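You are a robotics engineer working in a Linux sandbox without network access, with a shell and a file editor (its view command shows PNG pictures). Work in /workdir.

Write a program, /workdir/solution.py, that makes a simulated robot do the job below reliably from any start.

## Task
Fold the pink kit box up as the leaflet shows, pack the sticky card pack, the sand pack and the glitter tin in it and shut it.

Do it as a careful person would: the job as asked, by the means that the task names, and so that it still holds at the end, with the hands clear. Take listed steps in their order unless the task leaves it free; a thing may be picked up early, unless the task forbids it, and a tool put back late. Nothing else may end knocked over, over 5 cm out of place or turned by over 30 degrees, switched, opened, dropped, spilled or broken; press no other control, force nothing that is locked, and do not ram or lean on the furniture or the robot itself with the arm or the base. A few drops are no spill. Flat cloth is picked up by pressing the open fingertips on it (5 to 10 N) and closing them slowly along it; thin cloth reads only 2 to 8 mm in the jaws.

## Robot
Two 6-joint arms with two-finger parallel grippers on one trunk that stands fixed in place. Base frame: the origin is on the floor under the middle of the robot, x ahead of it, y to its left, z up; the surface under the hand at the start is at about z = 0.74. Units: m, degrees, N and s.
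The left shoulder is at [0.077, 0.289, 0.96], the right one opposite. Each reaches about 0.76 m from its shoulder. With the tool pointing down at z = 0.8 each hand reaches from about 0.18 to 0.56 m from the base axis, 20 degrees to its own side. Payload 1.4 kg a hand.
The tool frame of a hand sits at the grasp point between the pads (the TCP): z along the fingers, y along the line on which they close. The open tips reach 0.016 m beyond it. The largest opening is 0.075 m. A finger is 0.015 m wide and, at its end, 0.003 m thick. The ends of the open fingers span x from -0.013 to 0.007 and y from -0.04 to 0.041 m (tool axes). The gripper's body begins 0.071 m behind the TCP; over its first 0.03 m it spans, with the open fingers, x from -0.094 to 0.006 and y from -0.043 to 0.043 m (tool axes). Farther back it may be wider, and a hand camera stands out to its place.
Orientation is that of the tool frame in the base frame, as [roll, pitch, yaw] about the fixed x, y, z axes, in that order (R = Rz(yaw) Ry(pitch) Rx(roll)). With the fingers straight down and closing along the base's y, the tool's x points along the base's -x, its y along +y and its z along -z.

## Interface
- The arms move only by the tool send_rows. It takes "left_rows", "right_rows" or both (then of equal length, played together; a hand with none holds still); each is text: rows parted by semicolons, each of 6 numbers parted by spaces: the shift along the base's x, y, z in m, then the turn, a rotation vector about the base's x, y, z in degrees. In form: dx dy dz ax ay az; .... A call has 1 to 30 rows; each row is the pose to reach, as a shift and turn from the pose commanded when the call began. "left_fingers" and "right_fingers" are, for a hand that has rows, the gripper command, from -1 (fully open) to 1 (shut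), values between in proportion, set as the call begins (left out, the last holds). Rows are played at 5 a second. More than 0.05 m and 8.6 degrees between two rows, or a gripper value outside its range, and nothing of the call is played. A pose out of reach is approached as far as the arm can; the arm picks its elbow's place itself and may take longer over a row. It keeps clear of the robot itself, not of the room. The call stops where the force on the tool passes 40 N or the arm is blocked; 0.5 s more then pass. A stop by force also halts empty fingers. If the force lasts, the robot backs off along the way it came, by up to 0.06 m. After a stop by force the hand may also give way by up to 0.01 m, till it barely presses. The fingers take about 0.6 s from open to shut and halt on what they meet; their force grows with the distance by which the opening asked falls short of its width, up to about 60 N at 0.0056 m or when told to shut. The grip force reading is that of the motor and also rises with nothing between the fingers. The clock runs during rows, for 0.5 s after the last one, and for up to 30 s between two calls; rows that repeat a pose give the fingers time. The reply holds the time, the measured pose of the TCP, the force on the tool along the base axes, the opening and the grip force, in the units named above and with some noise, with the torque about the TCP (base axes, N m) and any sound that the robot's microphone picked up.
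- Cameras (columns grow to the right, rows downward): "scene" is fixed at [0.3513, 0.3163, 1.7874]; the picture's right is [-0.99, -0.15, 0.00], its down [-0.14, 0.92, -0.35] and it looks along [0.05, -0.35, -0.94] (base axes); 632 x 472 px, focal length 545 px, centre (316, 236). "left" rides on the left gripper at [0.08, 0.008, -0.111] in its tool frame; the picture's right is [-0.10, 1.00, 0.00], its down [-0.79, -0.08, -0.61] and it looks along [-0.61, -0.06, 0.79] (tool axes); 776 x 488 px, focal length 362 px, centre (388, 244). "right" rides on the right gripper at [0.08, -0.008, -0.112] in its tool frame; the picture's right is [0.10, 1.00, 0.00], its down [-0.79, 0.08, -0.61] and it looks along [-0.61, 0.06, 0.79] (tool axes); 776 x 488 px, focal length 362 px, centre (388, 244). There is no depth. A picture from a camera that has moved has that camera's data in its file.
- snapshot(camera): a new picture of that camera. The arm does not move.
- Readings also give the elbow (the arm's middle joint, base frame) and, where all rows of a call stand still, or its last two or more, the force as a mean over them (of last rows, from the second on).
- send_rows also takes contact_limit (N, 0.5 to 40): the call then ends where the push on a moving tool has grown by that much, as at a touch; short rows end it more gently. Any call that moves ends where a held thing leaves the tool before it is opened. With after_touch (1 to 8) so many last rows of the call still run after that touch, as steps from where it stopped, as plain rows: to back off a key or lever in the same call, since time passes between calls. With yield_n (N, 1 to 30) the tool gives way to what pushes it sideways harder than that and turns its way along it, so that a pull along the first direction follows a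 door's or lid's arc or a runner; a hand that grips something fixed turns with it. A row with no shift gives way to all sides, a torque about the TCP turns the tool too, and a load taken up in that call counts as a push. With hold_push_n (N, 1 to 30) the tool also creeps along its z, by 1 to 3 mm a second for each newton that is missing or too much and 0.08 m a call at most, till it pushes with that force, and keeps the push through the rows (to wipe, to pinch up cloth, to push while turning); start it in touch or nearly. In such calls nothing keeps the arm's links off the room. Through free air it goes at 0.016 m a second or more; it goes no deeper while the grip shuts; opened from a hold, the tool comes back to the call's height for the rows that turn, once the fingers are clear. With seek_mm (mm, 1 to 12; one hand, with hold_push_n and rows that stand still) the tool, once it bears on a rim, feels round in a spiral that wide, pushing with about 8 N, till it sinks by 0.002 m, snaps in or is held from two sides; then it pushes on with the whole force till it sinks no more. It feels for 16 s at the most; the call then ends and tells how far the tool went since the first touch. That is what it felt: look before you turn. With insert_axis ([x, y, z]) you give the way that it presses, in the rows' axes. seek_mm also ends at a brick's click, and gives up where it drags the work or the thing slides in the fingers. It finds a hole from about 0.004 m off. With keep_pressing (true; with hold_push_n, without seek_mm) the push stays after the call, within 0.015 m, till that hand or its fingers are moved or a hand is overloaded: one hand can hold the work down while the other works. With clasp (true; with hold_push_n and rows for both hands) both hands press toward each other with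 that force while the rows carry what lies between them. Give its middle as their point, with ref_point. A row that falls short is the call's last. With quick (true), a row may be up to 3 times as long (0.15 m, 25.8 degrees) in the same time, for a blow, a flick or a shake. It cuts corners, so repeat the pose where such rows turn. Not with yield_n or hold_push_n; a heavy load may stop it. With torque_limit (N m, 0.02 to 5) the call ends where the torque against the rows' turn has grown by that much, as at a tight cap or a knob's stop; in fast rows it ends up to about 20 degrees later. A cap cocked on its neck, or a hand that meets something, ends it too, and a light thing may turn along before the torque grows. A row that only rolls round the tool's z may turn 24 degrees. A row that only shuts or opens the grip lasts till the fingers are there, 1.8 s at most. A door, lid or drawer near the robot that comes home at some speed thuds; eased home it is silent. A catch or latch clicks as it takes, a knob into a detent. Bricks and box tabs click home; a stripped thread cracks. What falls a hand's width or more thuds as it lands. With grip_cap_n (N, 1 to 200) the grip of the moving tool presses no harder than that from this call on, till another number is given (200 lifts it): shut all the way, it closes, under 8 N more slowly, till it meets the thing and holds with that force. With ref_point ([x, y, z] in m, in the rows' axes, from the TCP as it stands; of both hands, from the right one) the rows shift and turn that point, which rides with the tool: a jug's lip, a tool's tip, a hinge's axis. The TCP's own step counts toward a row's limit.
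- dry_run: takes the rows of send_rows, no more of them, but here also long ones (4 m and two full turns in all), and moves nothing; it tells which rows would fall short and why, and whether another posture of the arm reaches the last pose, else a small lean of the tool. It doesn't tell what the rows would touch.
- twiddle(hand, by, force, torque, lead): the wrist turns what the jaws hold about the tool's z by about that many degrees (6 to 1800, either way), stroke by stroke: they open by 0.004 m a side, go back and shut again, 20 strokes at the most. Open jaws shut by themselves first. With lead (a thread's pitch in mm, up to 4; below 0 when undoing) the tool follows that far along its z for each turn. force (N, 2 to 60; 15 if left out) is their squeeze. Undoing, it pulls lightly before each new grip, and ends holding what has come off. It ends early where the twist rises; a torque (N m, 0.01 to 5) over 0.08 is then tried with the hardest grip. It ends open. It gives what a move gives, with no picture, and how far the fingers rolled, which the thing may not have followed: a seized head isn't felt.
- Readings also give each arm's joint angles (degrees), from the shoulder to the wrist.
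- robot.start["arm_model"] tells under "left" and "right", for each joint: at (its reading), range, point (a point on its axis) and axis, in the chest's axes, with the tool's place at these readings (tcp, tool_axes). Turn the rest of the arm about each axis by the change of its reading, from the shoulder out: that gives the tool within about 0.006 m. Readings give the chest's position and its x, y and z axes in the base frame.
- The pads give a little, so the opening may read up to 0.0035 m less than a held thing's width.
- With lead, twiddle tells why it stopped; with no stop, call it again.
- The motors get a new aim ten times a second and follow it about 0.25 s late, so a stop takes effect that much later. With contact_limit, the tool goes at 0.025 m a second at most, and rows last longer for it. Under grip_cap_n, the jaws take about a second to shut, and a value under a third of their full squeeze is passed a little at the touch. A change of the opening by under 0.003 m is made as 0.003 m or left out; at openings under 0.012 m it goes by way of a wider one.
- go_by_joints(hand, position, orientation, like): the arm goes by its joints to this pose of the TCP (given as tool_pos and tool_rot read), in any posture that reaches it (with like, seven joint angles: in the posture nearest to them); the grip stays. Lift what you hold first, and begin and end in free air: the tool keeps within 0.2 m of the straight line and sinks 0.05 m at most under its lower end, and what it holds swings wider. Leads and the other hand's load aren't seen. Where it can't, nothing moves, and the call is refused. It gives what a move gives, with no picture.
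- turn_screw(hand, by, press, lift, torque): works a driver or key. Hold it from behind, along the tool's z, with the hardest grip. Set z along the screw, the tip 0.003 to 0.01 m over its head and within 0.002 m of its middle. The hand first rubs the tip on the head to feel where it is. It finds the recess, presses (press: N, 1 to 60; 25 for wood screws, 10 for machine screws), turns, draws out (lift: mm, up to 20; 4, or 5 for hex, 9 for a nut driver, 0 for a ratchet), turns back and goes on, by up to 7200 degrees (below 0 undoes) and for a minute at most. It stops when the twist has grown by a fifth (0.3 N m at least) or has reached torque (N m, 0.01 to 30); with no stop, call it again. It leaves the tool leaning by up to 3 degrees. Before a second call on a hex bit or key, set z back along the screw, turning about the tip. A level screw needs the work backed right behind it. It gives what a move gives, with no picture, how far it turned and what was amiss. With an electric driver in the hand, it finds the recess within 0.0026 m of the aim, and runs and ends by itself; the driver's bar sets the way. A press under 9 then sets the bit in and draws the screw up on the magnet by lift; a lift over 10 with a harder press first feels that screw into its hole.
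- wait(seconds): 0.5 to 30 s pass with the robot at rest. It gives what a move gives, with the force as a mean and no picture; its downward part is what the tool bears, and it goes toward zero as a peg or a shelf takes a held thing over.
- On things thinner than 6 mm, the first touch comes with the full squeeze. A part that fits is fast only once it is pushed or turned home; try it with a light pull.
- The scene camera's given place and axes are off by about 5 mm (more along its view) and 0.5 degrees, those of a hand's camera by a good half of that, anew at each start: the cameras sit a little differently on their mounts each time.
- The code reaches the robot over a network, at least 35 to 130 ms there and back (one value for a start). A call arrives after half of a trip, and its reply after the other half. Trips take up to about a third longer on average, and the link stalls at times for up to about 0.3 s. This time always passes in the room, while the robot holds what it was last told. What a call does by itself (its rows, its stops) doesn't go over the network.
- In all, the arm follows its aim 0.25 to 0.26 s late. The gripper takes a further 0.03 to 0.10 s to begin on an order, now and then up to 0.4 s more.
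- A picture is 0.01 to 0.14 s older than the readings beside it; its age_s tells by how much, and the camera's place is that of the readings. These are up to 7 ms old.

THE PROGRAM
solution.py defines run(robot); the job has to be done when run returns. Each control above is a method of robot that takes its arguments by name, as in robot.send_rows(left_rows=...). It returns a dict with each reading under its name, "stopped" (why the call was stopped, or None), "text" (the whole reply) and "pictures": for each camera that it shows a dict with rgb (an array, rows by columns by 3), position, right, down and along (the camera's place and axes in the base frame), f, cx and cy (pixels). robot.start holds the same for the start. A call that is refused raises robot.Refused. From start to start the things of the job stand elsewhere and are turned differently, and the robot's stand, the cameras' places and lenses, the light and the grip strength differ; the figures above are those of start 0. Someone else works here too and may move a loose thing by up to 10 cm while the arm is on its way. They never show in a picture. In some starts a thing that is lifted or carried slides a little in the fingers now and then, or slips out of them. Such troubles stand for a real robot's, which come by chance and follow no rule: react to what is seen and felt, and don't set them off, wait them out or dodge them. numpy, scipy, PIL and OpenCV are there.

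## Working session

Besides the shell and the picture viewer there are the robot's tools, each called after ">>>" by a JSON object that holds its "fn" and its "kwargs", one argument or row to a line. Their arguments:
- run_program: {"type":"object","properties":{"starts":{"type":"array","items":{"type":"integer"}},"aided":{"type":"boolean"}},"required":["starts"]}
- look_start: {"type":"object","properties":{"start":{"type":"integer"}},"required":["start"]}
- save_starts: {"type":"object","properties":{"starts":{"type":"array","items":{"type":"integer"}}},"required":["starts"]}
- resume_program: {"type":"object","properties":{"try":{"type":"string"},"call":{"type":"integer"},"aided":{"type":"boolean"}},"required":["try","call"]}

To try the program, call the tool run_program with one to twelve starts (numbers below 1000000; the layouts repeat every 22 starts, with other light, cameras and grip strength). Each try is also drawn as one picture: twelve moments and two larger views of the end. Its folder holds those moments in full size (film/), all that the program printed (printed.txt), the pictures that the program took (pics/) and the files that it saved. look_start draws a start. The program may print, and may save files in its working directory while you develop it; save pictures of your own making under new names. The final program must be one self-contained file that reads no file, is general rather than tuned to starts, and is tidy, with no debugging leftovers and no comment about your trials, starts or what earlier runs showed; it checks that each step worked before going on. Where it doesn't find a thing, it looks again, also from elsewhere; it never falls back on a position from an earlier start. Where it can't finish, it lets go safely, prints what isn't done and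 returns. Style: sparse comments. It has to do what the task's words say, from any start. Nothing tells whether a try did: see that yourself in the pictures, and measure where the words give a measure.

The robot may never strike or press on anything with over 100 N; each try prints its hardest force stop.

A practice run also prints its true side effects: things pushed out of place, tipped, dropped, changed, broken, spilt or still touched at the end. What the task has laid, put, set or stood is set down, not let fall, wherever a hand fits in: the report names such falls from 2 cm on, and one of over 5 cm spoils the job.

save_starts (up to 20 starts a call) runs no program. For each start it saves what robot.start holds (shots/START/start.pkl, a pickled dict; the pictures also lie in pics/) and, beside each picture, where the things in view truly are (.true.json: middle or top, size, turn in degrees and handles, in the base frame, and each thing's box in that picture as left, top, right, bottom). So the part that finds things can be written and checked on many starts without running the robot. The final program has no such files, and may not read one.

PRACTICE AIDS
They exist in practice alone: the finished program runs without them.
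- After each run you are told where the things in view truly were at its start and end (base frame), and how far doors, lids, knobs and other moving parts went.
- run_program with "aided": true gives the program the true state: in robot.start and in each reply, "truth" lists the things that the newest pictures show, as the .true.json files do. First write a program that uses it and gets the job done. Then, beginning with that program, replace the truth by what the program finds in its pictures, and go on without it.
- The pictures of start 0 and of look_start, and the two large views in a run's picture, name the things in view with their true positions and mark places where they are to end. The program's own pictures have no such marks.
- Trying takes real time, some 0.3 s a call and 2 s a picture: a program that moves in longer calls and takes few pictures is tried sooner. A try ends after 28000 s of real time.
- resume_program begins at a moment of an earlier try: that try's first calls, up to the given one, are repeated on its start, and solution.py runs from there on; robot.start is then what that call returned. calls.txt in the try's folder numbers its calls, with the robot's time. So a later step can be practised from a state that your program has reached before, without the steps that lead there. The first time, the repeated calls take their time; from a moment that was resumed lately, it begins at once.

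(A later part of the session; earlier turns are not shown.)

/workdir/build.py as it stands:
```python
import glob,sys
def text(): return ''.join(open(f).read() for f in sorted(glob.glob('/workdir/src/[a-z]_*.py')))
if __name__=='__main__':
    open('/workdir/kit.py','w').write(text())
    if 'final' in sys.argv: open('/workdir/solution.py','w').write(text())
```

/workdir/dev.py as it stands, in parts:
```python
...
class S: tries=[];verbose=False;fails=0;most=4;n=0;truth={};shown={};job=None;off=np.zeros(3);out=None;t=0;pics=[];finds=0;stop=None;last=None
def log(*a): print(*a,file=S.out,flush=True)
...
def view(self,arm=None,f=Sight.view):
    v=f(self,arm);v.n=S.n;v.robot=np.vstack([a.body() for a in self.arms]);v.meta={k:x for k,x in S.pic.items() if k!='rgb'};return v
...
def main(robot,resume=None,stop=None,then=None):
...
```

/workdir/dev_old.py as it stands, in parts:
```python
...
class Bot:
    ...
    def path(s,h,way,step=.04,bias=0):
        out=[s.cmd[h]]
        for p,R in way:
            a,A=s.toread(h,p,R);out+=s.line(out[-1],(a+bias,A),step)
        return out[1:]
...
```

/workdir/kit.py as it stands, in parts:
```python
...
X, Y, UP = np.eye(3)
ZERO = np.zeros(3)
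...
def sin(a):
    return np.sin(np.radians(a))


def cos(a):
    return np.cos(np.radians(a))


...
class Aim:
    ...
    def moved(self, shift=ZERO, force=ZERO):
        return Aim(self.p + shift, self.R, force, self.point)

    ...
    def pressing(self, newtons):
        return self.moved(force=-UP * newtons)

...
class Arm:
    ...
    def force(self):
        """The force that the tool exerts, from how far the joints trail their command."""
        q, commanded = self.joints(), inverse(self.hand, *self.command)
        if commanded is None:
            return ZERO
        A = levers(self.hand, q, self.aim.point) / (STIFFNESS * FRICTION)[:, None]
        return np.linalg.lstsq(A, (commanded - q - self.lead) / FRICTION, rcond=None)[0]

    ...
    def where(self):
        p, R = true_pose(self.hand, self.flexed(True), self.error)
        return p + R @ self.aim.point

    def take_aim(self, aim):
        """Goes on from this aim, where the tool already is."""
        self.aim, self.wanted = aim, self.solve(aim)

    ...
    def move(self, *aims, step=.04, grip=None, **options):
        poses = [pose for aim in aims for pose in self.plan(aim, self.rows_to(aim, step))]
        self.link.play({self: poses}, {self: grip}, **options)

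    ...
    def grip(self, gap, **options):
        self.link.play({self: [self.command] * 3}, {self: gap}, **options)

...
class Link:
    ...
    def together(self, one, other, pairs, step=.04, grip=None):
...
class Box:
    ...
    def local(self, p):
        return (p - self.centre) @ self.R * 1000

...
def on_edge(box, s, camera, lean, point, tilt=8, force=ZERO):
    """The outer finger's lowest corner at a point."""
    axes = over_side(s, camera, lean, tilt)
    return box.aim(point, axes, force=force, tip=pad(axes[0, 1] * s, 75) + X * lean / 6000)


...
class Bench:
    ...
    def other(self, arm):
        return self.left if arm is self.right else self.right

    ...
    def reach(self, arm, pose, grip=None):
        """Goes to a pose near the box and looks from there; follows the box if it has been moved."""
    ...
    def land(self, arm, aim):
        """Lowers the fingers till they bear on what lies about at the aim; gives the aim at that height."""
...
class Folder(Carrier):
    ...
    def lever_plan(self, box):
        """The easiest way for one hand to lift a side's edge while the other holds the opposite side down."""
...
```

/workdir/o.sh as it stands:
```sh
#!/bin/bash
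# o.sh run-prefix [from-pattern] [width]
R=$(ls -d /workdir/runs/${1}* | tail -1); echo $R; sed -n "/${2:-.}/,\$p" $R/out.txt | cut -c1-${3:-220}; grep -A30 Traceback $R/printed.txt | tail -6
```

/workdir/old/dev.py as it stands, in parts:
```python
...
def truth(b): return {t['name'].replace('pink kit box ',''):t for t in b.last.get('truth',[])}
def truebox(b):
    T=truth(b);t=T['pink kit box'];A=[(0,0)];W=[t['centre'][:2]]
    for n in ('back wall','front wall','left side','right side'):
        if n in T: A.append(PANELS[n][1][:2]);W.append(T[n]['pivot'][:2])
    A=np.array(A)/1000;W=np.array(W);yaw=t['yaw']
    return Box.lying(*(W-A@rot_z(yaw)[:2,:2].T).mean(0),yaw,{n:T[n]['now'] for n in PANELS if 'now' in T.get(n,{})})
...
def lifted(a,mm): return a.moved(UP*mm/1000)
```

```bash
cd /workdir && cat src/c_eye.py && cat solution.py && cat dev*.py 2>/dev/null | head -150
```

```text
PINK = .112
# The items: length, width, height, the height of their coloured side, and their print as colour patches.
SAND, CARDS, TIN = 'sand pack', 'sticky card pack', 'glitter tin'
ITEMS = {
    SAND: ((88, 40, 18), 18, (-.17, .3), [(0, 0, 88, 40, (0, .03))] + [
        (x, -7, 11.5, 20, tint) for x, tint in zip(np.linspace(-34, 34, 6), (
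            (.36, -.06), (.05, -.3), (-.3, -.1), (-.12, .27), (.14, .08), (.2, -.2)))]),
    CARDS: ((76, 52, 16), 16, (0, -.22), [(0, 0, 76, 52, (0, -.22))]),
    TIN: ((37, 37, 19), 5, (-.33, -.17), [(0, 0, 37, 37, (-.33, -.17))])}


class View:
    """A picture with its camera's pose, balanced on the table's colour, and with the robot masked out."""

    def __init__(self, picture, position, axes, robot, radii, balance=None):
        self.f, self.middle = picture['f'], np.array([picture['cx'], picture['cy']]) - .5
        self.position, self.axes = self.given = position, axes
        rgb = cv2.GaussianBlur(np.asarray(picture['rgb'], 'f4'), (0, 0), .6) + 6
        self.light = rgb.sum(-1)
        self.free = np.ones(self.light.shape, 'f4')
        for at, depth, r in zip(*self.project(robot), radii):
            if depth > r and norm(at) < 5000:
                stretch = np.hypot(1, min(norm(at - self.middle) / self.f, 1.3))
                cv2.circle(self.free, tuple(int(v) for v in at), int(self.f * (r + .002) * stretch / depth + 3), 0, -1)
        self.balance = self.table_colour(rgb) if balance is None else balance
        rgb = rgb / self.balance.astype('f4')
        rgb /= rgb.sum(-1, keepdims=True) + .12
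        self.pink = rgb @ np.array([1, -1.6, .6], 'f4') / PINK
        self.tint = rgb @ np.array([[1, -.5], [-1, -.5], [0, 1]], 'f4')

    def table_colour(self, rgb):
        spots = self.project(np.array(list(product(np.linspace(.27, .68, 60), np.linspace(-.4, .4, 90), [TABLE]))))[0]
        colours = self.read(rgb, spots[None])[0][self.read(self.free, spots[None])[0] > .99]
        if len(colours) < 50:
            return np.array([170., 160, 145])
        pink = colours @ [1, -1.6, .6] / colours.sum(1)
        return np.median(colours[pink <= np.percentile(pink, 10) + .04], 0)

    def project(self, points):
        q = (points - self.position) @ self.axes
        return q[..., :2] / np.maximum(q[..., 2:], 1e-3) * self.f + self.middle, q[..., 2]

    def rays(self, pixels):
        return np.c_[(pixels - self.middle) / self.f, np.ones(len(pixels))] @ self.axes.T

    @staticmethod
    def read(image, pixels):
        return cv2.remap(image, pixels.clip(-9, 9999).astype('f4'), None, cv2.INTER_LINEAR)

    def from_above(self, image, centre, half, pitch, z):
        """The image as it lies on a level plane, with rows along y and columns along x."""
        x, y = np.meshgrid(*[centre[k] + np.arange(-int(half[k] / pitch), int(half[k] / pitch) + 1) * pitch for k in (0, 1)])
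        pixels = self.project(np.dstack([x, y, np.full(x.shape, z)]))[0]
        free = self.read(self.free, pixels)
        return self.read(image, pixels) * (free if image.ndim == 2 else free[..., None]), np.dstack([x, y])

    def shadow(self, points, z):
        """Where points are seen on a level plane."""
        return (self.position + (points - self.position) * ((z - self.position[2]) / np.minimum(
            points[:, 2] - self.position[2], -.02))[:, None])[:, :2]


def paint(canvas, points, value):
    corners = np.round((points + canvas.shape[0] // 2) * 16).astype('i4')
    cv2.fillConvexPoly(canvas, cv2.convexHull(corners), value, shift=4)


def best_match(image, grid, templates, method):
    """The best score, place and key among the templates."""
    found = []
    for key, template in templates:
        h = template.shape[0] // 2
        scores = cv2.matchTemplate(cv2.copyMakeBorder(image, h, h, h, h, cv2.BORDER_CONSTANT), template, method)
        k = np.unravel_index(np.argmax(scores), scores.shape)
        found.append((scores[k], grid[k], key))
    return max(found, key=lambda match: match[0])


def search_box(view, box, reach, yaws):
    """Finds the box's pose by its pink shape."""
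    pitch = .003
    image, grid = view.from_above(np.clip(2.5 * view.pink - 1, -1, 1), box.centre, (reach + .3, reach + .3), pitch, TABLE)

    def template(yaw):
        canvas = np.zeros((241, 241), 'f4')
        for outline in Box.lying(*box.centre[:2], yaw, box.angles).outlines():
            paint(canvas, (view.shadow(outline, TABLE) - box.centre[:2]) / pitch, 1)
        return canvas
    _, at, yaw = best_match(image, grid, [(yaw, template(yaw)) for yaw in yaws], cv2.TM_CCORR)
    return Box.lying(*at, yaw, box.angles)


def footprint(name, x, y, yaw):
    length, width, _ = ITEMS[name][0]
    return patch_outline(name, 0, 0, length, width) @ rot_z(yaw).T / 1000 + [x, y, TABLE]


def patch_outline(name, x, y, length, width):
    if name == TIN:
        return np.array([(cos(a), sin(a), 0) for a in range(0, 360, 15)]) * length / 2
    return np.array([(x + a * length / 2, y + b * width / 2, 0) for a, b in ((1, 1), (-1, 1), (-1, -1), (1, -1))])


def search_item(view, name, centre, reach, floor=TABLE):
    """Finds an item by its colours; gives x, y and yaw, or None."""
    (length, width, height), skirt, side_tint, patches = ITEMS[name]
    z = floor + height / 1000
    tint = view.tint * (view.pink < .5)[..., None] if floor > TABLE and name != SAND else view.tint
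    yaws = [0] if name == TIN else np.arange(0, 360 if name == SAND else 180, 10)

    def template(yaw, pitch):
        canvas = np.zeros((2 * int((np.hypot(length, width) / 2000 + .015) / pitch * 1.0) + 1,) * 2 + (2,), 'f4')
        fine = cv2.resize(canvas, None, fx=3, fy=3)
        top = footprint(name, *centre, yaw) + UP * (z - TABLE)
        paint(fine, (view.shadow(np.vstack([top, top - UP * skirt / 1000]), z) - centre) / pitch * 3, side_tint)
        for *patch, colour in patches:
            paint(fine, (patch_outline(name, *patch) @ rot_z(yaw).T)[:, :2] / 1000 / pitch * 3, colour)
        return cv2.resize(fine, canvas.shape[:2], interpolation=cv2.INTER_AREA)
    for pitch in (.002, .001, .0006):
        image, grid = view.from_above(tint, centre, np.add(reach, (.06, .06)), pitch, z)
        templates = {yaw: template(yaw, pitch) for yaw in yaws}
        _, centre, yaw = best_match(image, grid, templates.items(), cv2.TM_CCORR)
        reach, yaws = .008, [0] if name == TIN else yaw + np.linspace(-1, 1, 9) * pitch * 4000
    model = templates[yaw]
    half = (model.shape[0] // 2 + .5) * pitch
    inside = norm(model) > .01
    seen, model = view.from_above(tint, centre, (half, half), pitch, z)[0][inside], model[inside]
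    strength, likeness = np.sum(seen * model) / np.sum(model ** 2), np.sum(unit(seen.ravel()) * unit(model.ravel()))
    return (*centre, yaw) if strength > .33 and likeness > .72 else None


class Rims:
    """The rims of the panels that a view should show, where pink ends or a cut edge crosses it."""

    def __init__(self, box, view, chosen=slice(None)):
        p, R = box.places()
        panel, cut = RIM_PANEL[chosen], RIM_CUT[chosen]
        point = p[panel] + (R[panel] @ RIM_POINT[chosen, :, None])[..., 0]
        out, up = (R[panel] @ RIM_OUT[chosen, :, None])[..., 0], R[panel][..., 2]
        pixel, depth = view.project(point)
        along, outwards, upwards = (view.project(point + v * .0012)[0] - pixel for v in (np.cross(up, out), out, up))
        normal = unit(along)[:, ::-1] * [1, -1]
        normal *= np.where(dot(outwards, normal) < 0, -1, 1)[:, None]
        half = abs(dot(upwards, normal))
        band = cut & (dot(view.position - point, out) > 0)
        inner = np.where(band, -half, half)
        probes = np.vstack([pixel + normal * s[:, None] for s in (inner.clip(max=0) - 2, half + 2.5, 0 * half)])
        before, beyond, through = np.split(box.hit(view.position, view.rays(probes)), 3, 1)
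        before, beyond = np.isfinite(before).any(0), np.isfinite(beyond).any(0)
        through[panel, np.arange(len(panel))] = np.inf
        use = (depth > .04) & (through.min(0) > depth - .002) & (view.read(view.free, pixel[None])[0] > .99)
        use &= (before != beyond) | (before & band & (half > .45))
        use &= norm(along) > .3 * view.f * .0012 / depth.clip(.01)
        thin = before & beyond & (half < 1.2)
        self.view = view
        self.panel, self.point, self.pixel, self.normal = panel[use], point[use], pixel[use], normal[use]
        self.drops, self.rises = before[use, None], beyond[use, None]
        self.inner, self.outer = np.where(thin, -1.2, inner)[use, None], np.where(thin, 1.2, half)[use, None]
        slope = np.c_[self.normal, -dot(self.normal, self.pixel - view.middle) / view.f]
        self.slope = slope @ view.axes.T * view.f / depth[use, None]

    def response(self, shifts):
        """How much each rim's pattern is seen at each shift across it."""
        if not len(self.pixel):
            return np.zeros((0, len(shifts)))

        def at(image, offset):
            return self.view.read(image, self.pixel[:, None] + self.normal[:, None] * (offset + shifts)[..., None])
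        pink, free = self.view.pink, self.view.free
        drop = (at(pink, self.inner - 1.2) - at(pink, self.inner + 1.2)).clip(0, 1)
        rise = (at(pink, self.outer + 1.2) - at(pink, self.outer - 1.2)).clip(0, 1)
        both = np.sqrt(drop * rise) * 1.3
        seen = at(free, self.inner - 1.2) * at(free, self.outer + 1.2) > .99
        return np.where(self.drops & self.rises, both, np.where(self.drops, drop, rise)) * seen

    def offsets(self, reach):
        shifts = np.arange(-np.ceil(reach.max(initial=3)) - 2, reach.max(initial=3) + 2.1, .5)
        response = self.response(shifts)
        k = np.argmax(response * np.exp(-.5 * (shifts / reach[:, None]) ** 4), 1)
        peak = response[np.arange(len(k)), k]
        weight = (response - .6 * peak[:, None]).clip(0) * (abs(shifts - shifts[k, None]) < 2.3)
        return weight @ shifts / (weight.sum(1) + 1e-9), (peak > .2) & (abs(shifts[k]) < reach * 1.3)

    def matched(self, within=1.5):
        return self.response(np.arange(-within, within + .1, .75)).max(1, initial=0) > .2

    def rates(self, box):
        """Pixels for each mm and degree of the box, of its creases and of the camera."""
        def turning(centre):
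            return np.cross(self.point - centre, self.slope) * np.pi / 180
        p, R = box.places()
        creases = [turning(p[k] + R[k] @ crease / 1000) @ R[k] @ np.cross(way, UP)
                   for k, (_, crease, way, _) in enumerate(PANELS.values()) if k]
        return (np.c_[self.slope / 1000, turning(box.centre), np.transpose(creases) * MOVES[self.panel]],
                -np.c_[self.slope / 1000, turning(self.view.position)])


def fit_box(guess, views, box_sd, view_sd, rounds=8):
    """Fits the box and the cameras to the rims in the views; gives the box, the changes and their information."""
    sd = np.concatenate([box_sd] + list(view_sd))
    for view in views:
        view.position, view.axes = view.given
    x, box, size = np.zeros(len(sd)), guess, len(box_sd)
    for k in range(rounds):
        rows, misses, weights = [], [], []
        for n, view in enumerate(views):
            rims = Rims(box, view)
            J = np.zeros((len(rims.pixel), len(sd)))
            J[:, :size], J[:, size + 6 * n:size + 6 * n + 6] = rims.rates(box)
            reach = np.maximum(np.minimum(2.2 * norm(J * sd), 45) * .62 ** k, 2.5)
            offset, found = rims.offsets(reach)
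            rows, misses, weights = rows + [J[found]], misses + [offset[found]], weights + [reach[found]]
        J, miss, scale = np.vstack(rows), np.concatenate(misses), np.maximum(np.concatenate(weights) / 5, .7)
        step = np.zeros(len(sd))
        for loose in (4, 2, 1, 1):
            weight = 1 / (1 + ((miss - J @ step) / scale / loose) ** 2) / (2 * scale) ** 2
            information = J.T @ (J * weight[:, None])
            step = np.linalg.solve(information + np.diag(sd ** -2), J.T @ (weight * miss) - x / sd ** 2)
        x += step
        box = Box(guess.centre + x[:3] / 1000, turn(x[3:6]) @ guess.R,
                  {name: guess.angles[name] + change for name, change in zip(CREASES, x[6:size])})
        for view, change in zip(views, x[size:].reshape(-1, 6)):
            view.position, view.axes = view.given[0] + change[:3] / 1000, turn(change[3:]) @ view.given[1]
    return box, x, information


def agreement(box, views):
    """For each panel, how many of its rim points the views should show, and how many they do."""
    shown, matched = np.zeros((2, len(PANELS)))
    for view in views:
        rims = Rims(box, view)
        shown += np.bincount(rims.panel, minlength=len(PANELS))
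        matched += np.bincount(rims.panel, rims.matched(), len(PANELS))
    return shown, matched


def search_crease(box, views, crease, angles):
    chosen = MOVES[RIM_PANEL, CREASES.index(crease)]

    def score(angle):
        return sum(np.sum(Rims(box.bent({crease: angle}), view, chosen).matched(2.25) - .45) for view in views)
    return box.bent({crease: max(angles, key=score)})


def finger_tips(views, expected):
    """The pixels of the open fingers' tips, which stay dark in all the views."""
    light = np.max([view.light for view in views], 0)
    tips = []
    for u, v in np.round(expected).astype(int):
        patch = cv2.resize(light[v - 30:v + 45, u - 35:u + 35], None, fx=4, fy=4, interpolation=cv2.INTER_CUBIC)
        dark = patch < (np.percentile(patch, 4) + np.percentile(patch[:140], 40)) / 2
        _, labels, stats, _ = cv2.connectedComponentsWithStats(dark.astype('u1'))
        rows, columns = np.nonzero(labels == 1 + np.argmax(stats[1:, 4]))
        end = rows < rows.min() + 24
        tips.append((np.array([columns[end].mean(), rows[end].mean()]) - 1.5) / 4 + [u - 35, v - 30])
    return np.array(tips)
import sys
sys.path.insert(0,'/workdir')
import dev
dev.S.verbose=False
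def run(robot): dev.main(robot,resume=None,stop='none')
import sys,pickle,time,traceback,os,importlib
sys.path.insert(0,'/workdir')
import kit
from kit import *
np.set_printoptions(precision=1,suppress=True,linewidth=250)
class S: tries=[];verbose=False;fails=0;most=4;n=0;truth={};shown={};job=None;off=np.zeros(3);out=None;t=0;pics=[];finds=0;stop=None;last=None
def log(*a): print(*a,file=S.out,flush=True)
def short(n): return ''.join(w[0] for w in n.split())
def I(v): return '['+' '.join('%d'%round(x) for x in v)+']'
def caller():
    return '>'.join('%s:%d'%(f.name,f.lineno) if k==0 else f.name for k,f in enumerate([f for f in traceback.extract_stack()[::-1] if f.filename.endswith('kit.py') and f.name not in('play','move','follow','together','heard','attempt','work','run','wait')][:2]))
def changes():
    s=''
    for n,t in S.truth.items():
        if 'now' in t: v=np.array([t['now']]);tol=2
        elif n=='pink kit box' or n in ITEMS: v=np.r_[np.array(t['centre'])*1000,t['yaw'],t['tilt']];tol=2.5
        else: continue
        if n not in S.shown or abs(wrap(v-S.shown[n])).max()>=tol:
            if n in S.shown or len(v)>1 or abs(v[0])>2: s+=' %s=%s'%(short(n) if n!='pink kit box' else 'BOX','%d'%round(v[0]) if len(v)==1 else I(v))
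            S.shown[n]=v
    return s
class Tap:
    def __init__(s,r): s.r=r;s.Refused=r.Refused;s.start=r.start
    def __getattr__(s,name):
        def call(**kw):
            r=getattr(s.r,name)(**kw);S.n+=1
            if r.get('truth'):
                S.fresh={t['name'].replace('pink kit box ',''):t for t in r['truth']};S.truth.update(S.fresh)
            if name=='snapshot': S.pic=r['pictures'][kw['camera']];return r
            S.t=r['time'];S.last=(name,[h for h in SIDE if h+'_rows' in kw],r);return r
        return call
def heard(self,reply,f=Link.heard):
    f(self,reply);name,hands,r=S.last;j=S.job;who=caller();ch=changes();s=''
    for a in j.arms:
        if a.hand in hands and j.box:
            s+=' %s e%s F%s g%.1f'%(a.hand[0].upper(),I(j.box.R.T@(a.where()-a.aim.p)*1000),I(j.box.R.T@a.force()),a.gap())
            if norm(a.where()-a.aim.p)>.012: s+=' q%s miss%s'%(I(a.joints()),a.joints()-a.wanted)
    if hands and (d:=apart(j.left.body(),j.right.body()))<.004: s+=' APART %.0f'%(d*1000)
    x=(' STOP '+r['stopped'].replace('; the commanded pose is now the measured one','').replace('stopped in ','')[:80] if r.get('stopped') else '')+(' HEARD %s'%r['heard'] if r.get('heard') else '')+''.join(' SHORT '+l for l in r['text'].split('\n') if 'short by' in l)
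    big=any(a.hand in hands and j.box and (norm(a.where()-a.aim.p)>.008 and not who.startswith('go:') or norm(a.force()-a.aim.force)>17) for a in j.arms)
    if ch or x or big or S.verbose and not who.startswith(('go:','settle')): log('#%d'%S.n,who+s+ch+x)
Link.heard=heard
def view(self,arm=None,f=Sight.view):
    v=f(self,arm);v.n=S.n;v.robot=np.vstack([a.body() for a in self.arms]);v.meta={k:x for k,x in S.pic.items() if k!='rgb'};return v
Sight.view=view
def pack_view(v): return dict(n=v.n,cam=v.arm.hand if v.arm else 'scene',given=v.given,robot=v.robot,balance=v.balance,meta=v.meta,q=v.q)
def err(box):
    t=S.truth.get('pink kit box')
    if not t: return ''
    return 'err%s %.0f'%(I(box.R.T@(box.centre-t['centre']-S.off)*[1000,1000,0])[:-3]+']',wrap(box.yaw()-t['yaw']))+''.join(' %s%+.0f'%(short(n),box.angles[n]-t['now']) for n,t in S.fresh.items() if n in box.angles and 'now' in t and abs(box.angles[n]-t['now'])>4)
def find(self,guess,views,otherwise,fast,moved,f=Sight.find):
    t0=time.time();pv=[pack_view(v) for v in views];box=f(guess,views,otherwise,fast,moved);changed=set().union(*otherwise)
    pickle.dump(dict(guess=guess,views=pv,otherwise=list(otherwise),fast=set(fast),moved=moved,truth=dict(S.truth),fresh=list(getattr(S,'fresh',[])),off=S.off,box=box),open('find_%d.pkl'%S.n,'wb'))
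    if box is None: log('#%d LOOK FAILED'%S.n,caller());return box
    log('#%d look'%S.n,''.join(p['cam'][0] for p in pv),'%.2f'%share(box,views),'moved%s %.1f'%(I(guess.local(box.centre)[:2]),wrap(box.yaw()-guess.yaw())),err(box),*['%s=%.0f'%(short(n),box.angles[n]) for n in changed if not S.truth],'%.1fs'%(time.time()-t0) if time.time()-t0>2 else '',changes());return box
Sight.find=find
def learn(self,v,f=Sight.learn):
    pv=pack_view(v);g=self.camera(v.arm,v.q,self.state);b=self.blank(self.state);ok=f(self,v)
    pickle.dump(dict(guess=b,views=[pv],truth=dict(S.truth)),open('learn_%d.pkl'%S.n,'wb'))
    log('#%d learn'%S.n,pv['cam'],ok,'%.2f'%share(b,[v]),(v.position-g[0])*1000,turn_of(v.axes@g[1].T),changes());return ok
Sight.learn=learn
def spot(self,name,v,centre,reach,f=Job.spot):
    ok=f(self,name,v,centre,reach);t=S.truth.get(name)
    pickle.dump(dict(name=name,views=[pack_view(v)],centre=centre,reach=reach,box=self.box,truth=dict(S.truth),off=S.off),open('spot_%d.pkl'%S.n,'wb'))
    log('#%d spot'%S.n,short(name),v.arm and v.arm.hand,*([I(np.array(self.items[name])*[1000,1000,1,1000])]+(['err',I((np.array(self.items[name][:2])-t['centre'][:2]-S.off[:2])*1000),'%.0f'%(wrap(2*(self.items[name][2]-t['yaw']))/2)] if t else []) if ok else ['NONE']),changes());return ok
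Job.spot=spot
class Halt(Exception): pass
def save(j):
    j.link.wait(.5);r=j.link.robot;j.link.robot=None;j.__dict__.pop("steps",0)
    pickle.dump((j,{k:getattr(S,k) for k in('n','truth','off','shown')}),open('state_%d.pkl'%S.n,'wb'));j.link.robot=r
def attempt(self,step):
    save(self);log('=== #%d %s  t=%.0f real=%.0f'%(S.n,step.__name__,S.t,time.time()-S.t0),I([*self.box.centre[:2]*1000,self.box.yaw()]))
    if step.__name__==S.stop or S.fails>=S.most or S.tries.count(step.__name__)>=dict(fold_ears=6,fold_sides=6,clear_table=6,pack=6,fold_wings=4).get(step.__name__,2): raise Halt
    S.tries.append(step.__name__)
    def logged():
        try: step()
        except Failed as e:
            log('!!! FAILED',e,'>'.join('%s:%d'%(f.name,f.lineno) for f in traceback.extract_tb(e.__traceback__)[1:]));S.fails+=1;raise
    S.attempt(self,logged)
S.attempt=Job.attempt;Job.attempt=attempt
def main(robot,resume=None,stop=None,then=None):
    S.out=open('out.txt','w');S.t0=time.time();S.stop=stop;tap=Tap(robot)
    try:
        if resume:
            import glob
            j,d=pickle.load(open(glob.glob('/workdir/runs/%s*/state_%d.pkl'%resume)[0],'rb'));j.link.robot=tap;S.job=j
            for k,v in d.items(): setattr(S,k,v)
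            m=re.search(r'=== #%d (\w+)'%resume[1],open(glob.glob('/workdir/runs/%s*/out.txt'%resume[0])[0]).read())
            if m: Job.steps=lambda s,f=Job.steps:f(s)[[x[1].__name__ for x in f(s)].index(m.group(1)):]
            j.link.last=robot.start;j.__dict__.setdefault('otherwise',[]);j.__dict__.setdefault('fast',set());j.link.arms=j.arms;j.link.__dict__.setdefault('far',FAR);[a.__dict__.setdefault('adrift',False) for a in j.arms]
        else:
            j=S.job=Job(tap);j.survey();t=S.truth.get('pink kit box')
            if t: S.off=(j.box.centre-t['centre'])*[1,1,0];log('gauge',S.off*1000,j.box.yaw()-t['yaw'])
            for a in j.arms: log(a.hand,a.error[:14],a.error[20:])
        log('LEFT',then(j) if then else j.work())
    except Halt: log('halted')
    except Exception: log(traceback.format_exc())
    log('END t=%.0f real=%.0f calls=%d'%(S.t,time.time()-S.t0,S.n),' '.join('%s=%.0f'%(short(n),t['now']) for n,t in S.truth.items() if 'now' in t))
def front(tag=''):
    t=S.truth;a=S.job.left
    log('   ',tag,*['%s=%.1f'%(short(n),t[n]['now']) for n in('front wall','wall top','inner wall','left front ear','right front ear')],'grip %.0f'%S.job.link.last['left_gripper_force'])
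import numpy as np, pickle, cv2
from kin import *
import blank
from blank import cam,proj
np.set_printoptions(precision=1,suppress=True,linewidth=200)
Z0=.74;TR=[]
def rv(R): return np.degrees(Rot.from_matrix(R).as_rotvec())
def eul(e): return Rot.from_euler('xyz',e,degrees=True).as_matrix()
def rvm(v): return Rot.from_rotvec(np.radians(v)).as_matrix()
def unit(v): v=np.asarray(v,float);return v/np.linalg.norm(v)
def chain(h,q,link=(0,0,0)):
    s=SIDE[h];b=np.array([.06,.3*s,.96]);P=[b];A=[np.array([0,0,-s*1.])]
    R=Rz(-s*q[0]);sh=b+R@[.02,0,0];P.append(sh);A.append(R[:,1])
    R=R@Ry(q[1]);el=sh+R@[0,0,.264+link[0]];P.append(el);A.append(R[:,1])
    R=R@Ry(q[2]-90);w1=el+R@[.245+link[1],0,.06+link[1]*.24];P.append(w1);A.append(R[:,1])
    R=R@Ry(q[3]);w=w1+R@[.074+link[2],0,0];P.append(w);A.append(s*R[:,2]);m5=w1+R@[.05,0,.03]
    R=R@Rz(s*(q[4]-90));P.append(w);A.append(-s*R[:,0]);R=R@Rx(-s*q[5])
    return np.array(P),np.array(A),w+R@[.1663,0,-.044],R@T0,m5
def grav(h,q):
    P,A,p,R,m5=chain(h,q)
    M=[(1,1.47,(P[1]+P[2])/2),(2,.98,P[2]*.5+P[3]*.5),(3,.47,m5),(4,.4,P[4]+R[:,2]*.01),(5,.7,p-R@[.035,0,.09])]
    t=np.zeros(6)
    for j,m,c in M:
        d=c-P[:j+1];t[:j+1]+=-9.81*m*(A[:j+1,0]*d[:,1]-A[:j+1,1]*d[:,0])
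    return t/[1,10,5,1,1,1]
def mount(h):
    s=SIDE[h];C=Rot.from_matrix(np.array([[-.0974*s,.9952,0],[-.7873,-.0771*s,-.6118],[-.6088,-.0596*s,.791]]).T).as_matrix()
    return np.array([.0803,.0078*s,-.1119]),C
# q6 bt3 br2 link3 grav6 mt3 mr3
MEAN=np.r_[0,.65,-.1,0,0,0, 0,0,-3.3, 0,-1, -1.7,-1.4,-.5, 0,.28,.05,.44,.43,0, 0,0,0, 0,0,0]
SD=np.r_[1,.5,.5,2,2,2.5, 10,6,3, .15,.2, .8,.8,.6, .01,.1,.1,.15,.15,.05, 2.7,2.7,2.7, .25,.25,.25]
def true_pose(h,q,x):
    _,_,p,R,_=chain(h,q+x[:6]+x[14:20]*grav(h,q),x[11:14]/1000);b=np.array([.06,.3*SIDE[h],.96]);B=rvm([x[9],x[10],0])
    return b+B@(p-b)+x[6:9]/1000,B@R
def cam_pose(h,q,x):
    p,R=true_pose(h,q,x);m,C=mount(h);return p+R@(m+x[20:23]/1000),R@rvm(x[23:26])@C
class Bot:
    def __init__(s,robot,state=None):
        s.r=robot;s.last=robot.start;s.cmd={};s.log=[]
        if 'left_tool_pos' not in s.last: s.last=robot.wait(seconds=.5)
        s.x={h:MEAN.copy() for h in SIDE};s.P={h:np.diag(SD**2) for h in SIDE};s.T={}
        for h in SIDE: s.cmd[h]=s.read(h)
        if state: s.__dict__.update(pickle.load(open(state,'rb')))
    def save(s,name): pickle.dump({k:v for k,v in s.__dict__.items() if k not in('r','last','log')},open(name,'wb'));print('saved',name,'t',s.last['time'])
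    def read(s,h): return np.array(s.last[h+'_tool_pos']),eul(s.last[h+'_tool_rot'])
    def q(s,h):
        q=ik(h,*s.read(h));q1=np.delete(s.last[h+'_joint angles'],2)
        return q if q is not None and abs(q-q1).max()<1 else q1
    def pose(s,h): return true_pose(h,s.q(h),s.x[h])
```

```bash
cd /workdir && ./o.sh 075_start10 "fold_sides" 260 | head -90
```

```text
/workdir/runs/075_start10
=== #158 fold_sides  t=245 real=257 [401 -46 68]
#160 look l 0.90 moved[-2 5] -0.3 err[0 2] -1  
#167 look r 0.89 moved[-1 0] 1.0 err[0 2] 0  
#172 lever:1594>fold_sides R e[-13 2 1] F[4 1 -3] g75.0 q[23 37 110 29 86 41] miss[-0.2 -0.   0.1  1.8  1.7 -0.8]
#174 lever:1603>fold_sides L e[-2 1 0] F[-3 0 -19] g0.0 R e[28 -6 -2] F[-2 -1 7] g75.0 q[25 30 99 44 84 46] miss[ 0.6 -0.1  0.  -5.4 -2.9  2.2]
!!! FAILED the fingertip slid off the blank's edge fold_sides:1627>lever:1608
#178 grip:383>let_go L e[-5 -10 7] F[0 1 -7] g21.8 q[29 44 98 20 86 58] miss[-0.1 -0.1 -0.5 -1.4 -1.4  0.5]
#187 look slr 0.81 moved[3 -4] -0.5 err[2 -2] -0  
=== #188 fold_sides  t=294 real=317 [400 -45 69]
#190 look l 0.90 moved[-1 4] -0.0 err[0 1] -0  
#197 look r 0.90 moved[-1 0] 1.1 err[0 2] 1  
#202 lever:1594>fold_sides R e[-16 3 0] F[4 0 -2] g75.0 q[23 37 110 30 87 41] miss[-0.   0.1  0.2  2.3  2.5 -0.7]
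#204 lever:1603>fold_sides L e[0 1 0] F[-2 0 -17] g0.0 R e[26 -8 -3] F[0 0 10] g75.0 q[25 29 99 43 84 45] miss[ 0.3 -0.2  0.4 -5.7 -3.1  1.8]
!!! FAILED the fingertip slid off the blank's edge fold_sides:1627>lever:1608
#208 grip:383>let_go L e[-5 -10 7] F[0 0 -9] g21.8 q[29 44 98 20 87 59] miss[-0.  -0.1 -0.7 -1.1 -1.2  0.4]
#209 let_go:1299 L e[-1 -3 0] F[0 1 2] g21.9 BOX=[394 -45 742 70 0]
#217 look slr 0.82 moved[4 -2] -0.5 err[2 -2] -1  
=== #218 fold_sides  t=343 real=372 [399 -42 69]
#220 look l 0.87 moved[-1 3] -0.1 err[1 0] -1  
#227 look r 0.89 moved[0 1] 0.9 err[0 2] 0  
#232 lever:1594>fold_sides R e[-11 4 1] F[2 -1 -1] g75.0
#234 lever:1603>fold_sides L e[-3 1 1] F[-3 0 -19] g0.0 R e[28 -7 -1] F[-1 0 3] g75.0 q[26 30 97 44 84 46] miss[ 0.6 -0.  -0.3 -5.1 -2.9  2. ]
!!! FAILED the fingertip slid off the blank's edge fold_sides:1627>lever:1608
#238 grip:383>let_go L e[-6 -9 6] F[1 2 -3] g21.8 q[29 43 100 19 86 59] miss[-0.1 -0.4  0.  -2.  -1.5  0.5]
#247 look slr 0.80 moved[3 -2] -0.1 err[2 -1] 0  
=== #248 fold_sides  t=392 real=424 [398 -40 70]
#250 look l 0.86 moved[-1 3] -0.1 err[1 1] -0  
#257 look r 0.88 moved[-1 -1] 0.6 err[1 1] 0  
#262 lever:1594>fold_sides R e[-9 3 0] F[2 -1 1] g75.0
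#264 lever:1603>fold_sides L e[-2 0 0] F[-3 0 -18] g0.0 R e[20 -4 -1] F[1 -1 2] g75.0 q[26 31 96 46 85 46] miss[ 0.6  0.  -0.2 -3.8 -1.9  1.7] ls=11
!!! FAILED the fingertip slid off the blank's edge fold_sides:1627>lever:1608
#268 grip:383>let_go L e[-6 -10 6] F[1 2 -3] g21.8 q[29 43 101 18 86 58] miss[-0.1 -0.3 -0.1 -1.9 -1.6  0.5]
#269 let_go:1299 L e[0 -3 0] F[-1 1 0] g21.9 BOX=[394 -42 742 71 0]
#277 look slr 0.81 moved[3 -2] -0.0 err[3 -2] -1 ls-6  
=== #278 fold_sides  t=440 real=475 [398 -38 70]
halted
END t=440 real=475 calls=278 lbe=-0 ls=11 bw=0 llw=-0 l=-0 lfe=-0 fw=0 rbe=0 rs=1 wt=-0 rlw=0 rfe=0 iw=-0 lf=-0
```

```bash
cd /workdir && ./o.sh 075_start0 "fold_sides" 260 | head -70; grep -n "def lever" -A45 old/steps.py | head -120
```

```text
/workdir/runs/075_start0
=== #161 fold_sides  t=244 real=251 [503 -89 -18]
#163 look l 0.87 moved[-1 2] -0.3 err[-1 3] -1  
#167 land:1273>drag L e[4 -2 7] F[4 0 -7] g0.0 BOX=[513 -86 742 -18 0]
#170 look r 0.92 moved[3 -1] -0.2 err[-1 3] -0  
#176 drag:1579>fold_sides L e[0 0 0] F[-1 1 2] g0.0 R e[2 2 0] F[0 -1 2] g0.0 BOX=[370 -80 742 -51 0]
#182 look slr 0.92 moved[8 -5] -2.7 err[1 3] -1  
=== #183 fold_sides  t=277 real=303 [365 -85 -52]
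#185 look l 0.90 moved[-2 -1] 0.1 err[-1 2] -1  
#189 land:1273>lever L e[-1 -4 10] F[1 -1 -7] g0.0
#192 look r 0.94 moved[4 0] 0.5 err[0 2] -0  
#197 lever:1594>fold_sides R e[12 0 1] F[-4 0 3] g75.0
#199 lever:1603>fold_sides L e[-3 -3 1] F[4 1 -17] g0.0 R e[-14 -2 -4] F[-2 -1 -1] g75.0 q[24 31 96 44 80 -10] miss[ 0.7  0.4  0.1  0.9 -2.6  1.4]
!!! FAILED the fingertip slid off the blank's edge fold_sides:1627>lever:1608
#203 grip:383>let_go L e[3 -5 8] F[-1 0 -6] g21.8 BOX=[368 -76 743 -51 1]
#204 let_go:1299 L e[4 1 -3] F[-2 -1 0] g22.0 BOX=[371 -73 742 -53 0] ls=3
#212 look slr 0.92 moved[-7 6] -1.9 err[0 2] -0  
=== #213 fold_sides  t=318 real=354 [365 -78 -53]
#215 look l 0.89 moved[-1 0] 0.3 err[-1 2] 0  
#219 land:1273>lever L e[0 -3 9] F[0 -2 -8] g0.0
#222 look r 0.76 moved[3 1] 0.1 err[1 4] -1  
#227 lever:1594>fold_sides R e[8 0 1] F[-2 0 2] g75.0
#229 lever:1603>fold_sides L e[-2 -3 1] F[4 2 -18] g0.0 R e[-4 -1 -4] F[-7 -1 5] g75.0 BOX=[366 -70 772 -53 23] ls=23 llw=8 rs=13
#231 lever:1606>fold_sides L e[-2 -2 0] F[1 1 -16] g0.0 R e[-1 0 -2] F[0 -1 8] g75.0 BOX=[369 -75 747 -53 4] ls=4 llw=2 rs=1
#232 lever:1609>fold_sides R e[5 -1 -7] F[0 1 8] g75.0 BOX=[364 -69 774 -54 25] ls=25 llw=10 rs=22
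#233 lever:1611>fold_sides R e[10 0 -11] F[-1 0 7] g2.1 q[9 49 74 66 49 -23] miss[-0.1  0.   0.4 -2.1  3.1  1.1]
#235 grip:383>pinch R e[10 0 -11] F[-1 0 7] g2.1 q[9 49 74 66 49 -24] miss[-0.1  0.2  0.4 -2.   3.   1.1]
#236 lever:1615>fold_sides L e[1 1 -5] F[1 1 3] g0.0 BOX=[355 -60 786 -54 26] ls=13 llw=2 rs=20
#238 lever:1619>fold_sides R e[-12 -8 8] F[3 4 -15] g2.1 q[24 37 101 33 83 -9] miss[ 0.1 -1.  -0.1  2.8 -2.4  0.7] BOX=[354 -71 741 -52 0] ls=11 rs=85
#239 overfold:1489>stroke R e[1 0 8] F[2 1 -6] g3.7 BOX=[371 -85 741 -51 0] rfe=-11 rs=144 rbe=-11
#240 overfold:1490>stroke rfe=-36 rs=151 rbe=-36
#241 overfold:1491>stroke R e[11 -3 8] F[-2 3 -15] g2.0 q[24 37 101 31 88 -11] miss[ 0.1 -0.8 -0.4  1.3  3.3 -0.9] BOX=[374 -92 742 -52 0] rfe=-15 rs=92 rbe=-15
#242 carry:1457>stroke R e[-2 -1 0] F[1 1 -2] g2.0 BOX=[368 -106 744 -134 2] rs=87
#243 settle:380>carry R e[1 0 0] F[-1 0 -3] g2.0 BOX=[369 -110 744 -135 2]
#245 carry:1460>stroke R e[4 -1 7] F[-4 0 -22] g2.0
#246 release:1287>stroke R e[4 -1 7] F[-4 0 -22] g2.0
#252 look slr 0.96 moved[0 -8] -0.3 err[-3 1] -0  
=== #253 fold_sides  t=392 real=464 [364 -114 -135]
#255 look l 0.92 moved[0 -1] 0.8 err[-3 0] 0  
#259 scoop:1469>take L e[1 -2 1] F[1 1 -2] g25.9 BOX=[365 -118 742 -134 0]
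#260 scoop:1470>take L e[5 -2 7] F[0 2 -4] g2.2 BOX=[360 -125 741 -134 0] ls=31
#261 grip:383>pinch L e[5 -2 7] F[0 2 -4] g2.1
#262 scoop:1473>take L e[1 4 8] F[2 1 -6] g1.9 BOX=[369 -124 742 -134 0] ls=46
#263 release:1287>scoop L e[2 3 8] F[1 1 -6] g1.9
#264 grip:383>release L e[3 0 4] F[1 1 -4] g29.9 ls=44
#267 look l 0.93 moved[8 5] 0.6 err[-5 -4] -0 ls+4  
#272 grip:383>pinch L e[2 2 2] F[0 0 -2] g2.0 ls=47
#273 take:1486>stroke L e[6 1 3] F[0 2 -5] g2.0 BOX=[364 -128 741 -135 0] ls=86
#274 carry:1457>stroke L e[-1 3 -1] F[1 -3 10] g2.0 BOX=[424 -18 748 -178 4]
#275 settle:380>carry L e[1 0 -2] F[1 0 4] g2.0 BOX=[420 -14 747 -180 4]
#277 carry:1460>stroke L e[3 1 3] F[-3 2 -11] g2.0 BOX=[419 -13 742 180 0]
#278 overfold:1489>stroke L e[-1 3 4] F[1 -1 -3] g3.2 BOX=[423 -16 742 180 0] lfe=-17 ls=146 lbe=-17
#279 overfold:1490>stroke lfe=-35 ls=150 lbe=-36
#280 overfold:1491>stroke L e[-11 5 2] F[3 -2 4] g2.0 q[33 63 54 46 69 -55] miss[ 0.  -0.1  0.1 -2.3  0.6 -0. ] BOX=[432 -19 742 -180 0] lfe=-15 ls=90 lbe=-15
#281 release:1287>stroke L e[-8 3 3] F[1 0 -3] g2.0 BOX=[429 -17 742 180 0]
#282 grip:383>release L e[-5 2 0] F[2 -1 3] g26.0 ls=86
#287 look slr 0.99 moved[-8 8] -0.5 err[-1 -1] -0  
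=== #288 fold_ears  t=443 real=539 [423 -23 180]
#290 look l 0.95 moved[2 2] 0.4 err[1 1] -0  
#295 grip:383>pinch L e[1 0 -1] F[0 0 1] g2.0 ls=83
#296 take:1486>fold_ears L e[4 -1 -2] F[0 0 -5] g2.0 BOX=[425 -17 742 -180 0] ls=87
#298 look r 0.94 moved[2 0] 0.2 err[-2 1] 0  
#299 fold_ears:1642 R e[1 0 -1] F[0 1 3] g0.0 lbe=162
#301 fold_ears:1645 R e[-6 -2 -1] F[2 2 2] g0.0 lbe=91
#302 release:1287>fold_ears L e[0 0 1] F[0 0 -1] g2.0 BOX=[429 -19 743 -179 1]
#309 look slr 0.98 moved[-3 -1] 0.2 err[-2 -1] -1  
=== #310 fold_ears  t=473 real=581 [423 -24 -180]
#312 look l 0.96 moved[-1 -1] 0.2 err[-2 -2] -0  
#320 look r 0.95 moved[0 0] -0.3 err[-1 -2] 0  
#321 fold_ears:1642 R e[1 3 -1] F[0 -3 -3] g0.0 rbe=162
27:def lever(b,box,arm,holder,s,peak=22,push=8):
28-    out=s*X;T=lambda t:frame(-out*sin(t)-UP*cos(t),-Y);R=T(8);pt=pad(np.sign(R[:,1]@out));length=197.5
29-    A=lambda v,f=ZERO,t=8:box.aim(v,T(t),force=f,tip=pt);edge=out*121.1-UP*1.2
30-    z=land(b,box,arm,edge+out*7,R,pt,75)[2];edge[2]=z
31-    arm.move(A(edge+out*7-UP*.3),A(edge-out*8-UP*.3),step=.003);e=box.local(arm.pose()[0]);st(b,box,arm,'z %.1f touch %s'%(z,e));e[2]=z
32-    arm.aim=A(e,-out*3);arm.wanted=arm.solve(arm.aim)
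33-    def at(a,n=push):
34-        along=out*cos(a)+UP*sin(a);normal=UP*cos(a)-out*sin(a)
35-        return A(e+(along-out)*length,-along*n+normal*min(1,a/20),np.interp(a,[12,peak],[8,4]))
36-    against(b,arm,holder,[at(0)],share=.4)
37-    path=np.r_[np.cumsum([2,2,3,4,5]),np.arange(24,np.radians(peak)*length,8),np.radians(peak)*length]/length*57.3
38-    against(b,arm,holder,map(at,path),share=.4);wait(b,2);st(b,box,arm,'peak')
39-    against(b,arm,holder,[at(12),at(10,0).moved(),A(e+out*20+UP*35)],step=.015,share=.4);st(b,box,arm,'off')
40-def first_side(b,box,W,H,s,tilt=33):
41-    A=HAND[-s]+'side';B=HAND[s]+'side'
42-    def under(a,r,t=40):
43-        R=frame([-s*sin(t),0,-cos(t)],-Y)
44-        return box.aim(np.array([-s*76.5,0,0])+np.array([s*cos(a),0,sin(a)])*r,R,tip=pad(np.sign(R[0,1]*s)))
45-    W.move(under(8,222),under(1,215),under(1,182),step=.02);st(b,box,W,'under')
46-    W.move(*[under(a,178) for a in (10,20,tilt-3)],step=.02);st(b,box,W,tilt)
47-    up=box.tipped(A,tilt);W.move(on_side(up,s,12,lean=10),step=.012,grip=0);wait(b,1.5);st(b,box,W,'grip')
48-    H.move(H.aim.moved(),back(H.aim,70));home(H);st(b,box,W,'free')
49-    W.move(*[on_side(box.tipped(A,tilt*(1-t)),s,12+76*t) for t in np.linspace(0,1,6)[1:]],step=.02);st(b,box,W,'down')
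50-def overfold(b,box,W,s,a0,peak=150,**k):
51-    W.move(*[on_side(box,s,a,force=-UP*3,**k) for a in np.linspace(a0,peak,8)]);wait(b,3);st(b,box,W,'peak')
52-    W.move(*[on_side(box,s,a,**k) for a in np.linspace(peak,88,5)])
53-def release(b,box,W,gap=25):
54-    W.grip(gap);W.move(back(W.aim,60));st(b,box,W,'released')
55-def take(b,box,arm,aim,go=True,gap=30):
56-    arm.move(*([] if go else [lifted(back(aim,35),25)]),back(aim,35),grip=gap) if not go else (arm.go(lifted(back(aim,35),25)),arm.move(back(aim,35),grip=gap));arm.move(aim,step=.02);arm.settle();arm.grip(0);st(b,box,arm,'taken')
57-def pry1(b,box,arm,s,peak=45,press=16,squeeze=12,lean=0,xs=-1,y=0):
58-    out=s*X;G=58
59-    def A(t,z=0,f=0,gap=G):
60-        R=turn(np.cross(out,UP)*t)@frame([0,sin(lean),-cos(lean)],Y*xs)
61-        return box.aim(out*71+Y*y+UP*(1.2+z),R,force=-UP*f,tip=pad(-np.sign(R[:,1]@out),gap+3))
62-    arm.go(A(-3.5,60));arm.move(A(-3.5,6),grip=G);arm.settle();arm.move(A(-3.5,-3),step=.003);st(b,box,arm,'down')
63-    z=box.local(arm.pose()[0])[2]-1.2
64-    arm.move(A(-3.5,z,press));st(b,box,arm,'press %.1f'%z)
65-    arm.move(A(-3.5,z,press,48.6),grip=0,grip_cap_n=squeeze);arm.grip(0);st(b,box,arm,'squeeze %s'%b.last[arm.hand+'_gripper_force'])
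66-    for t0,t1 in ((0,10),(15,25),(30,peak)):
67-        arm.move(*[A(t,z,press,48.6) for t in np.arange(t0,t1+1,2.5)]);st(b,box,arm,'%d %s'%(t1,b.last[arm.hand+'_gripper_force']))
68-    wait(b,2);arm.move(A(25,z,press,48.6));st(b,box,arm,'back');arm.move(A(25,z,4,60),grip=60,grip_cap_n=200);arm.move(A(10,60));st(b,box,arm,'off')
69-def between(a,b,t):
70-    return Box.lying(*(a.centre+(b.centre-a.centre)*t)[:2],a.yaw()+wrap(b.yaw()-a.yaw())*t,a.angles)
71-def carry(b,box,arm,goal,pose):
72-    n=int(max(abs(wrap(goal.yaw()-box.yaw()))/6,np.linalg.norm(goal.centre-box.centre)/.02))+1
```

```bash
cd /workdir && cat > tmp/x1.py <<'X'
import dev
from dev import *
def st(j,arm,tag):
    w=j.box.local(arm.where());log('  ',tag,'tip',w,'aim',j.box.local(arm.aim.p),'F',j.box.R.T@arm.force(),'ls %.1f rs %.1f'%(S.truth['left side']['now'],S.truth['right side']['now']),'tilt %.1f'%S.truth['pink kit box']['tilt'])
def then(self):
    ease,(grip,hold_at,hold_axes)=self.lever_plan(self.box);log(ease,grip[1:],grip.arm.hand,hold_at)
    arm, holder, s = grip.arm, self.other(grip.arm), grip.s
    def edge(point, tilt=8, force=ZERO): return on_edge(self.box, s, grip.camera, grip.lean, point, tilt, force)
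    self.reach(holder, lambda: self.box.aim(hold_at, hold_axes).lifted(50), 0)
    held = self.land(holder, self.box.aim(hold_at, hold_axes)).pressing(18)
    holder.move(held)
    for variant in 'AB':
        log(variant)
        self.reach(arm, lambda: edge((128 * s, 0, 60)), 75)
        landed = self.land(arm, edge((128 * s, 0, -1.2)));st(self,arm,'landed %s'%self.box.local(landed.p))
        self.sight.view(arm)
        down=0 if variant=='A' else 3
        if variant=='A':
            arm.move(landed.lifted(-.3).moved(self.box.R[:, 0] * s * -.015), step=.003);st(self,arm,'in')
        else:
            for f in (2,4,6,8,10):
                arm.move(landed.moved(self.box.R[:, 0] * s * -.007,-self.box.R[:, 0]*s*f-UP*2), step=.003);st(self,arm,'in %d'%f)
        self.sight.view(arm)
        touch = np.array([self.box.local(arm.where())[0], 0, self.box.local(landed.p)[2]])
        arm.take_aim(edge(touch, force=-3 * s * X if variant=='A' else -10*s*X-2*UP))
        def lifting(angle, push=8):
            along, across = np.array([s * cos(angle), 0, sin(angle)]), np.array([-s * sin(angle), 0, cos(angle)])
            aim = edge(touch + (along - s * X) * 197.5, np.interp(angle, [12, 26], [8, 4]), across * min(1, angle / 20) - along * push)
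            return aim, held.moved(force=held.force - .4 * aim.force * [1, 1, 0])
        for a in (0,.6,1.2,2,3.2,4.6,7,10):
            self.link.together(arm, holder, [lifting(a)]);st(self,arm,'lift %.1f'%a)
            if a in (0,2): self.sight.view(arm)
        self.link.together(arm, holder, [lifting(5), lifting(4, 0), (edge(touch + (20 * s, 0, 35)), held)], step=.015)
X
cat > x.sh <<'X'
#!/bin/bash
# x.sh module run call [verbose]: stub that runs an experiment
cd /workdir; python3 build.py
cat > solution.py <<Y
import sys
sys.path.insert(0,'/workdir');sys.path.insert(0,'/workdir/tmp')
import dev,$1
dev.S.verbose=${4:-False}
def run(robot): dev.main(robot,resume=('$2',$3),then=$1.then)
Y
X
chmod +x x.sh; ./x.sh x1 075_start10 158
```

```text
(no output)
```

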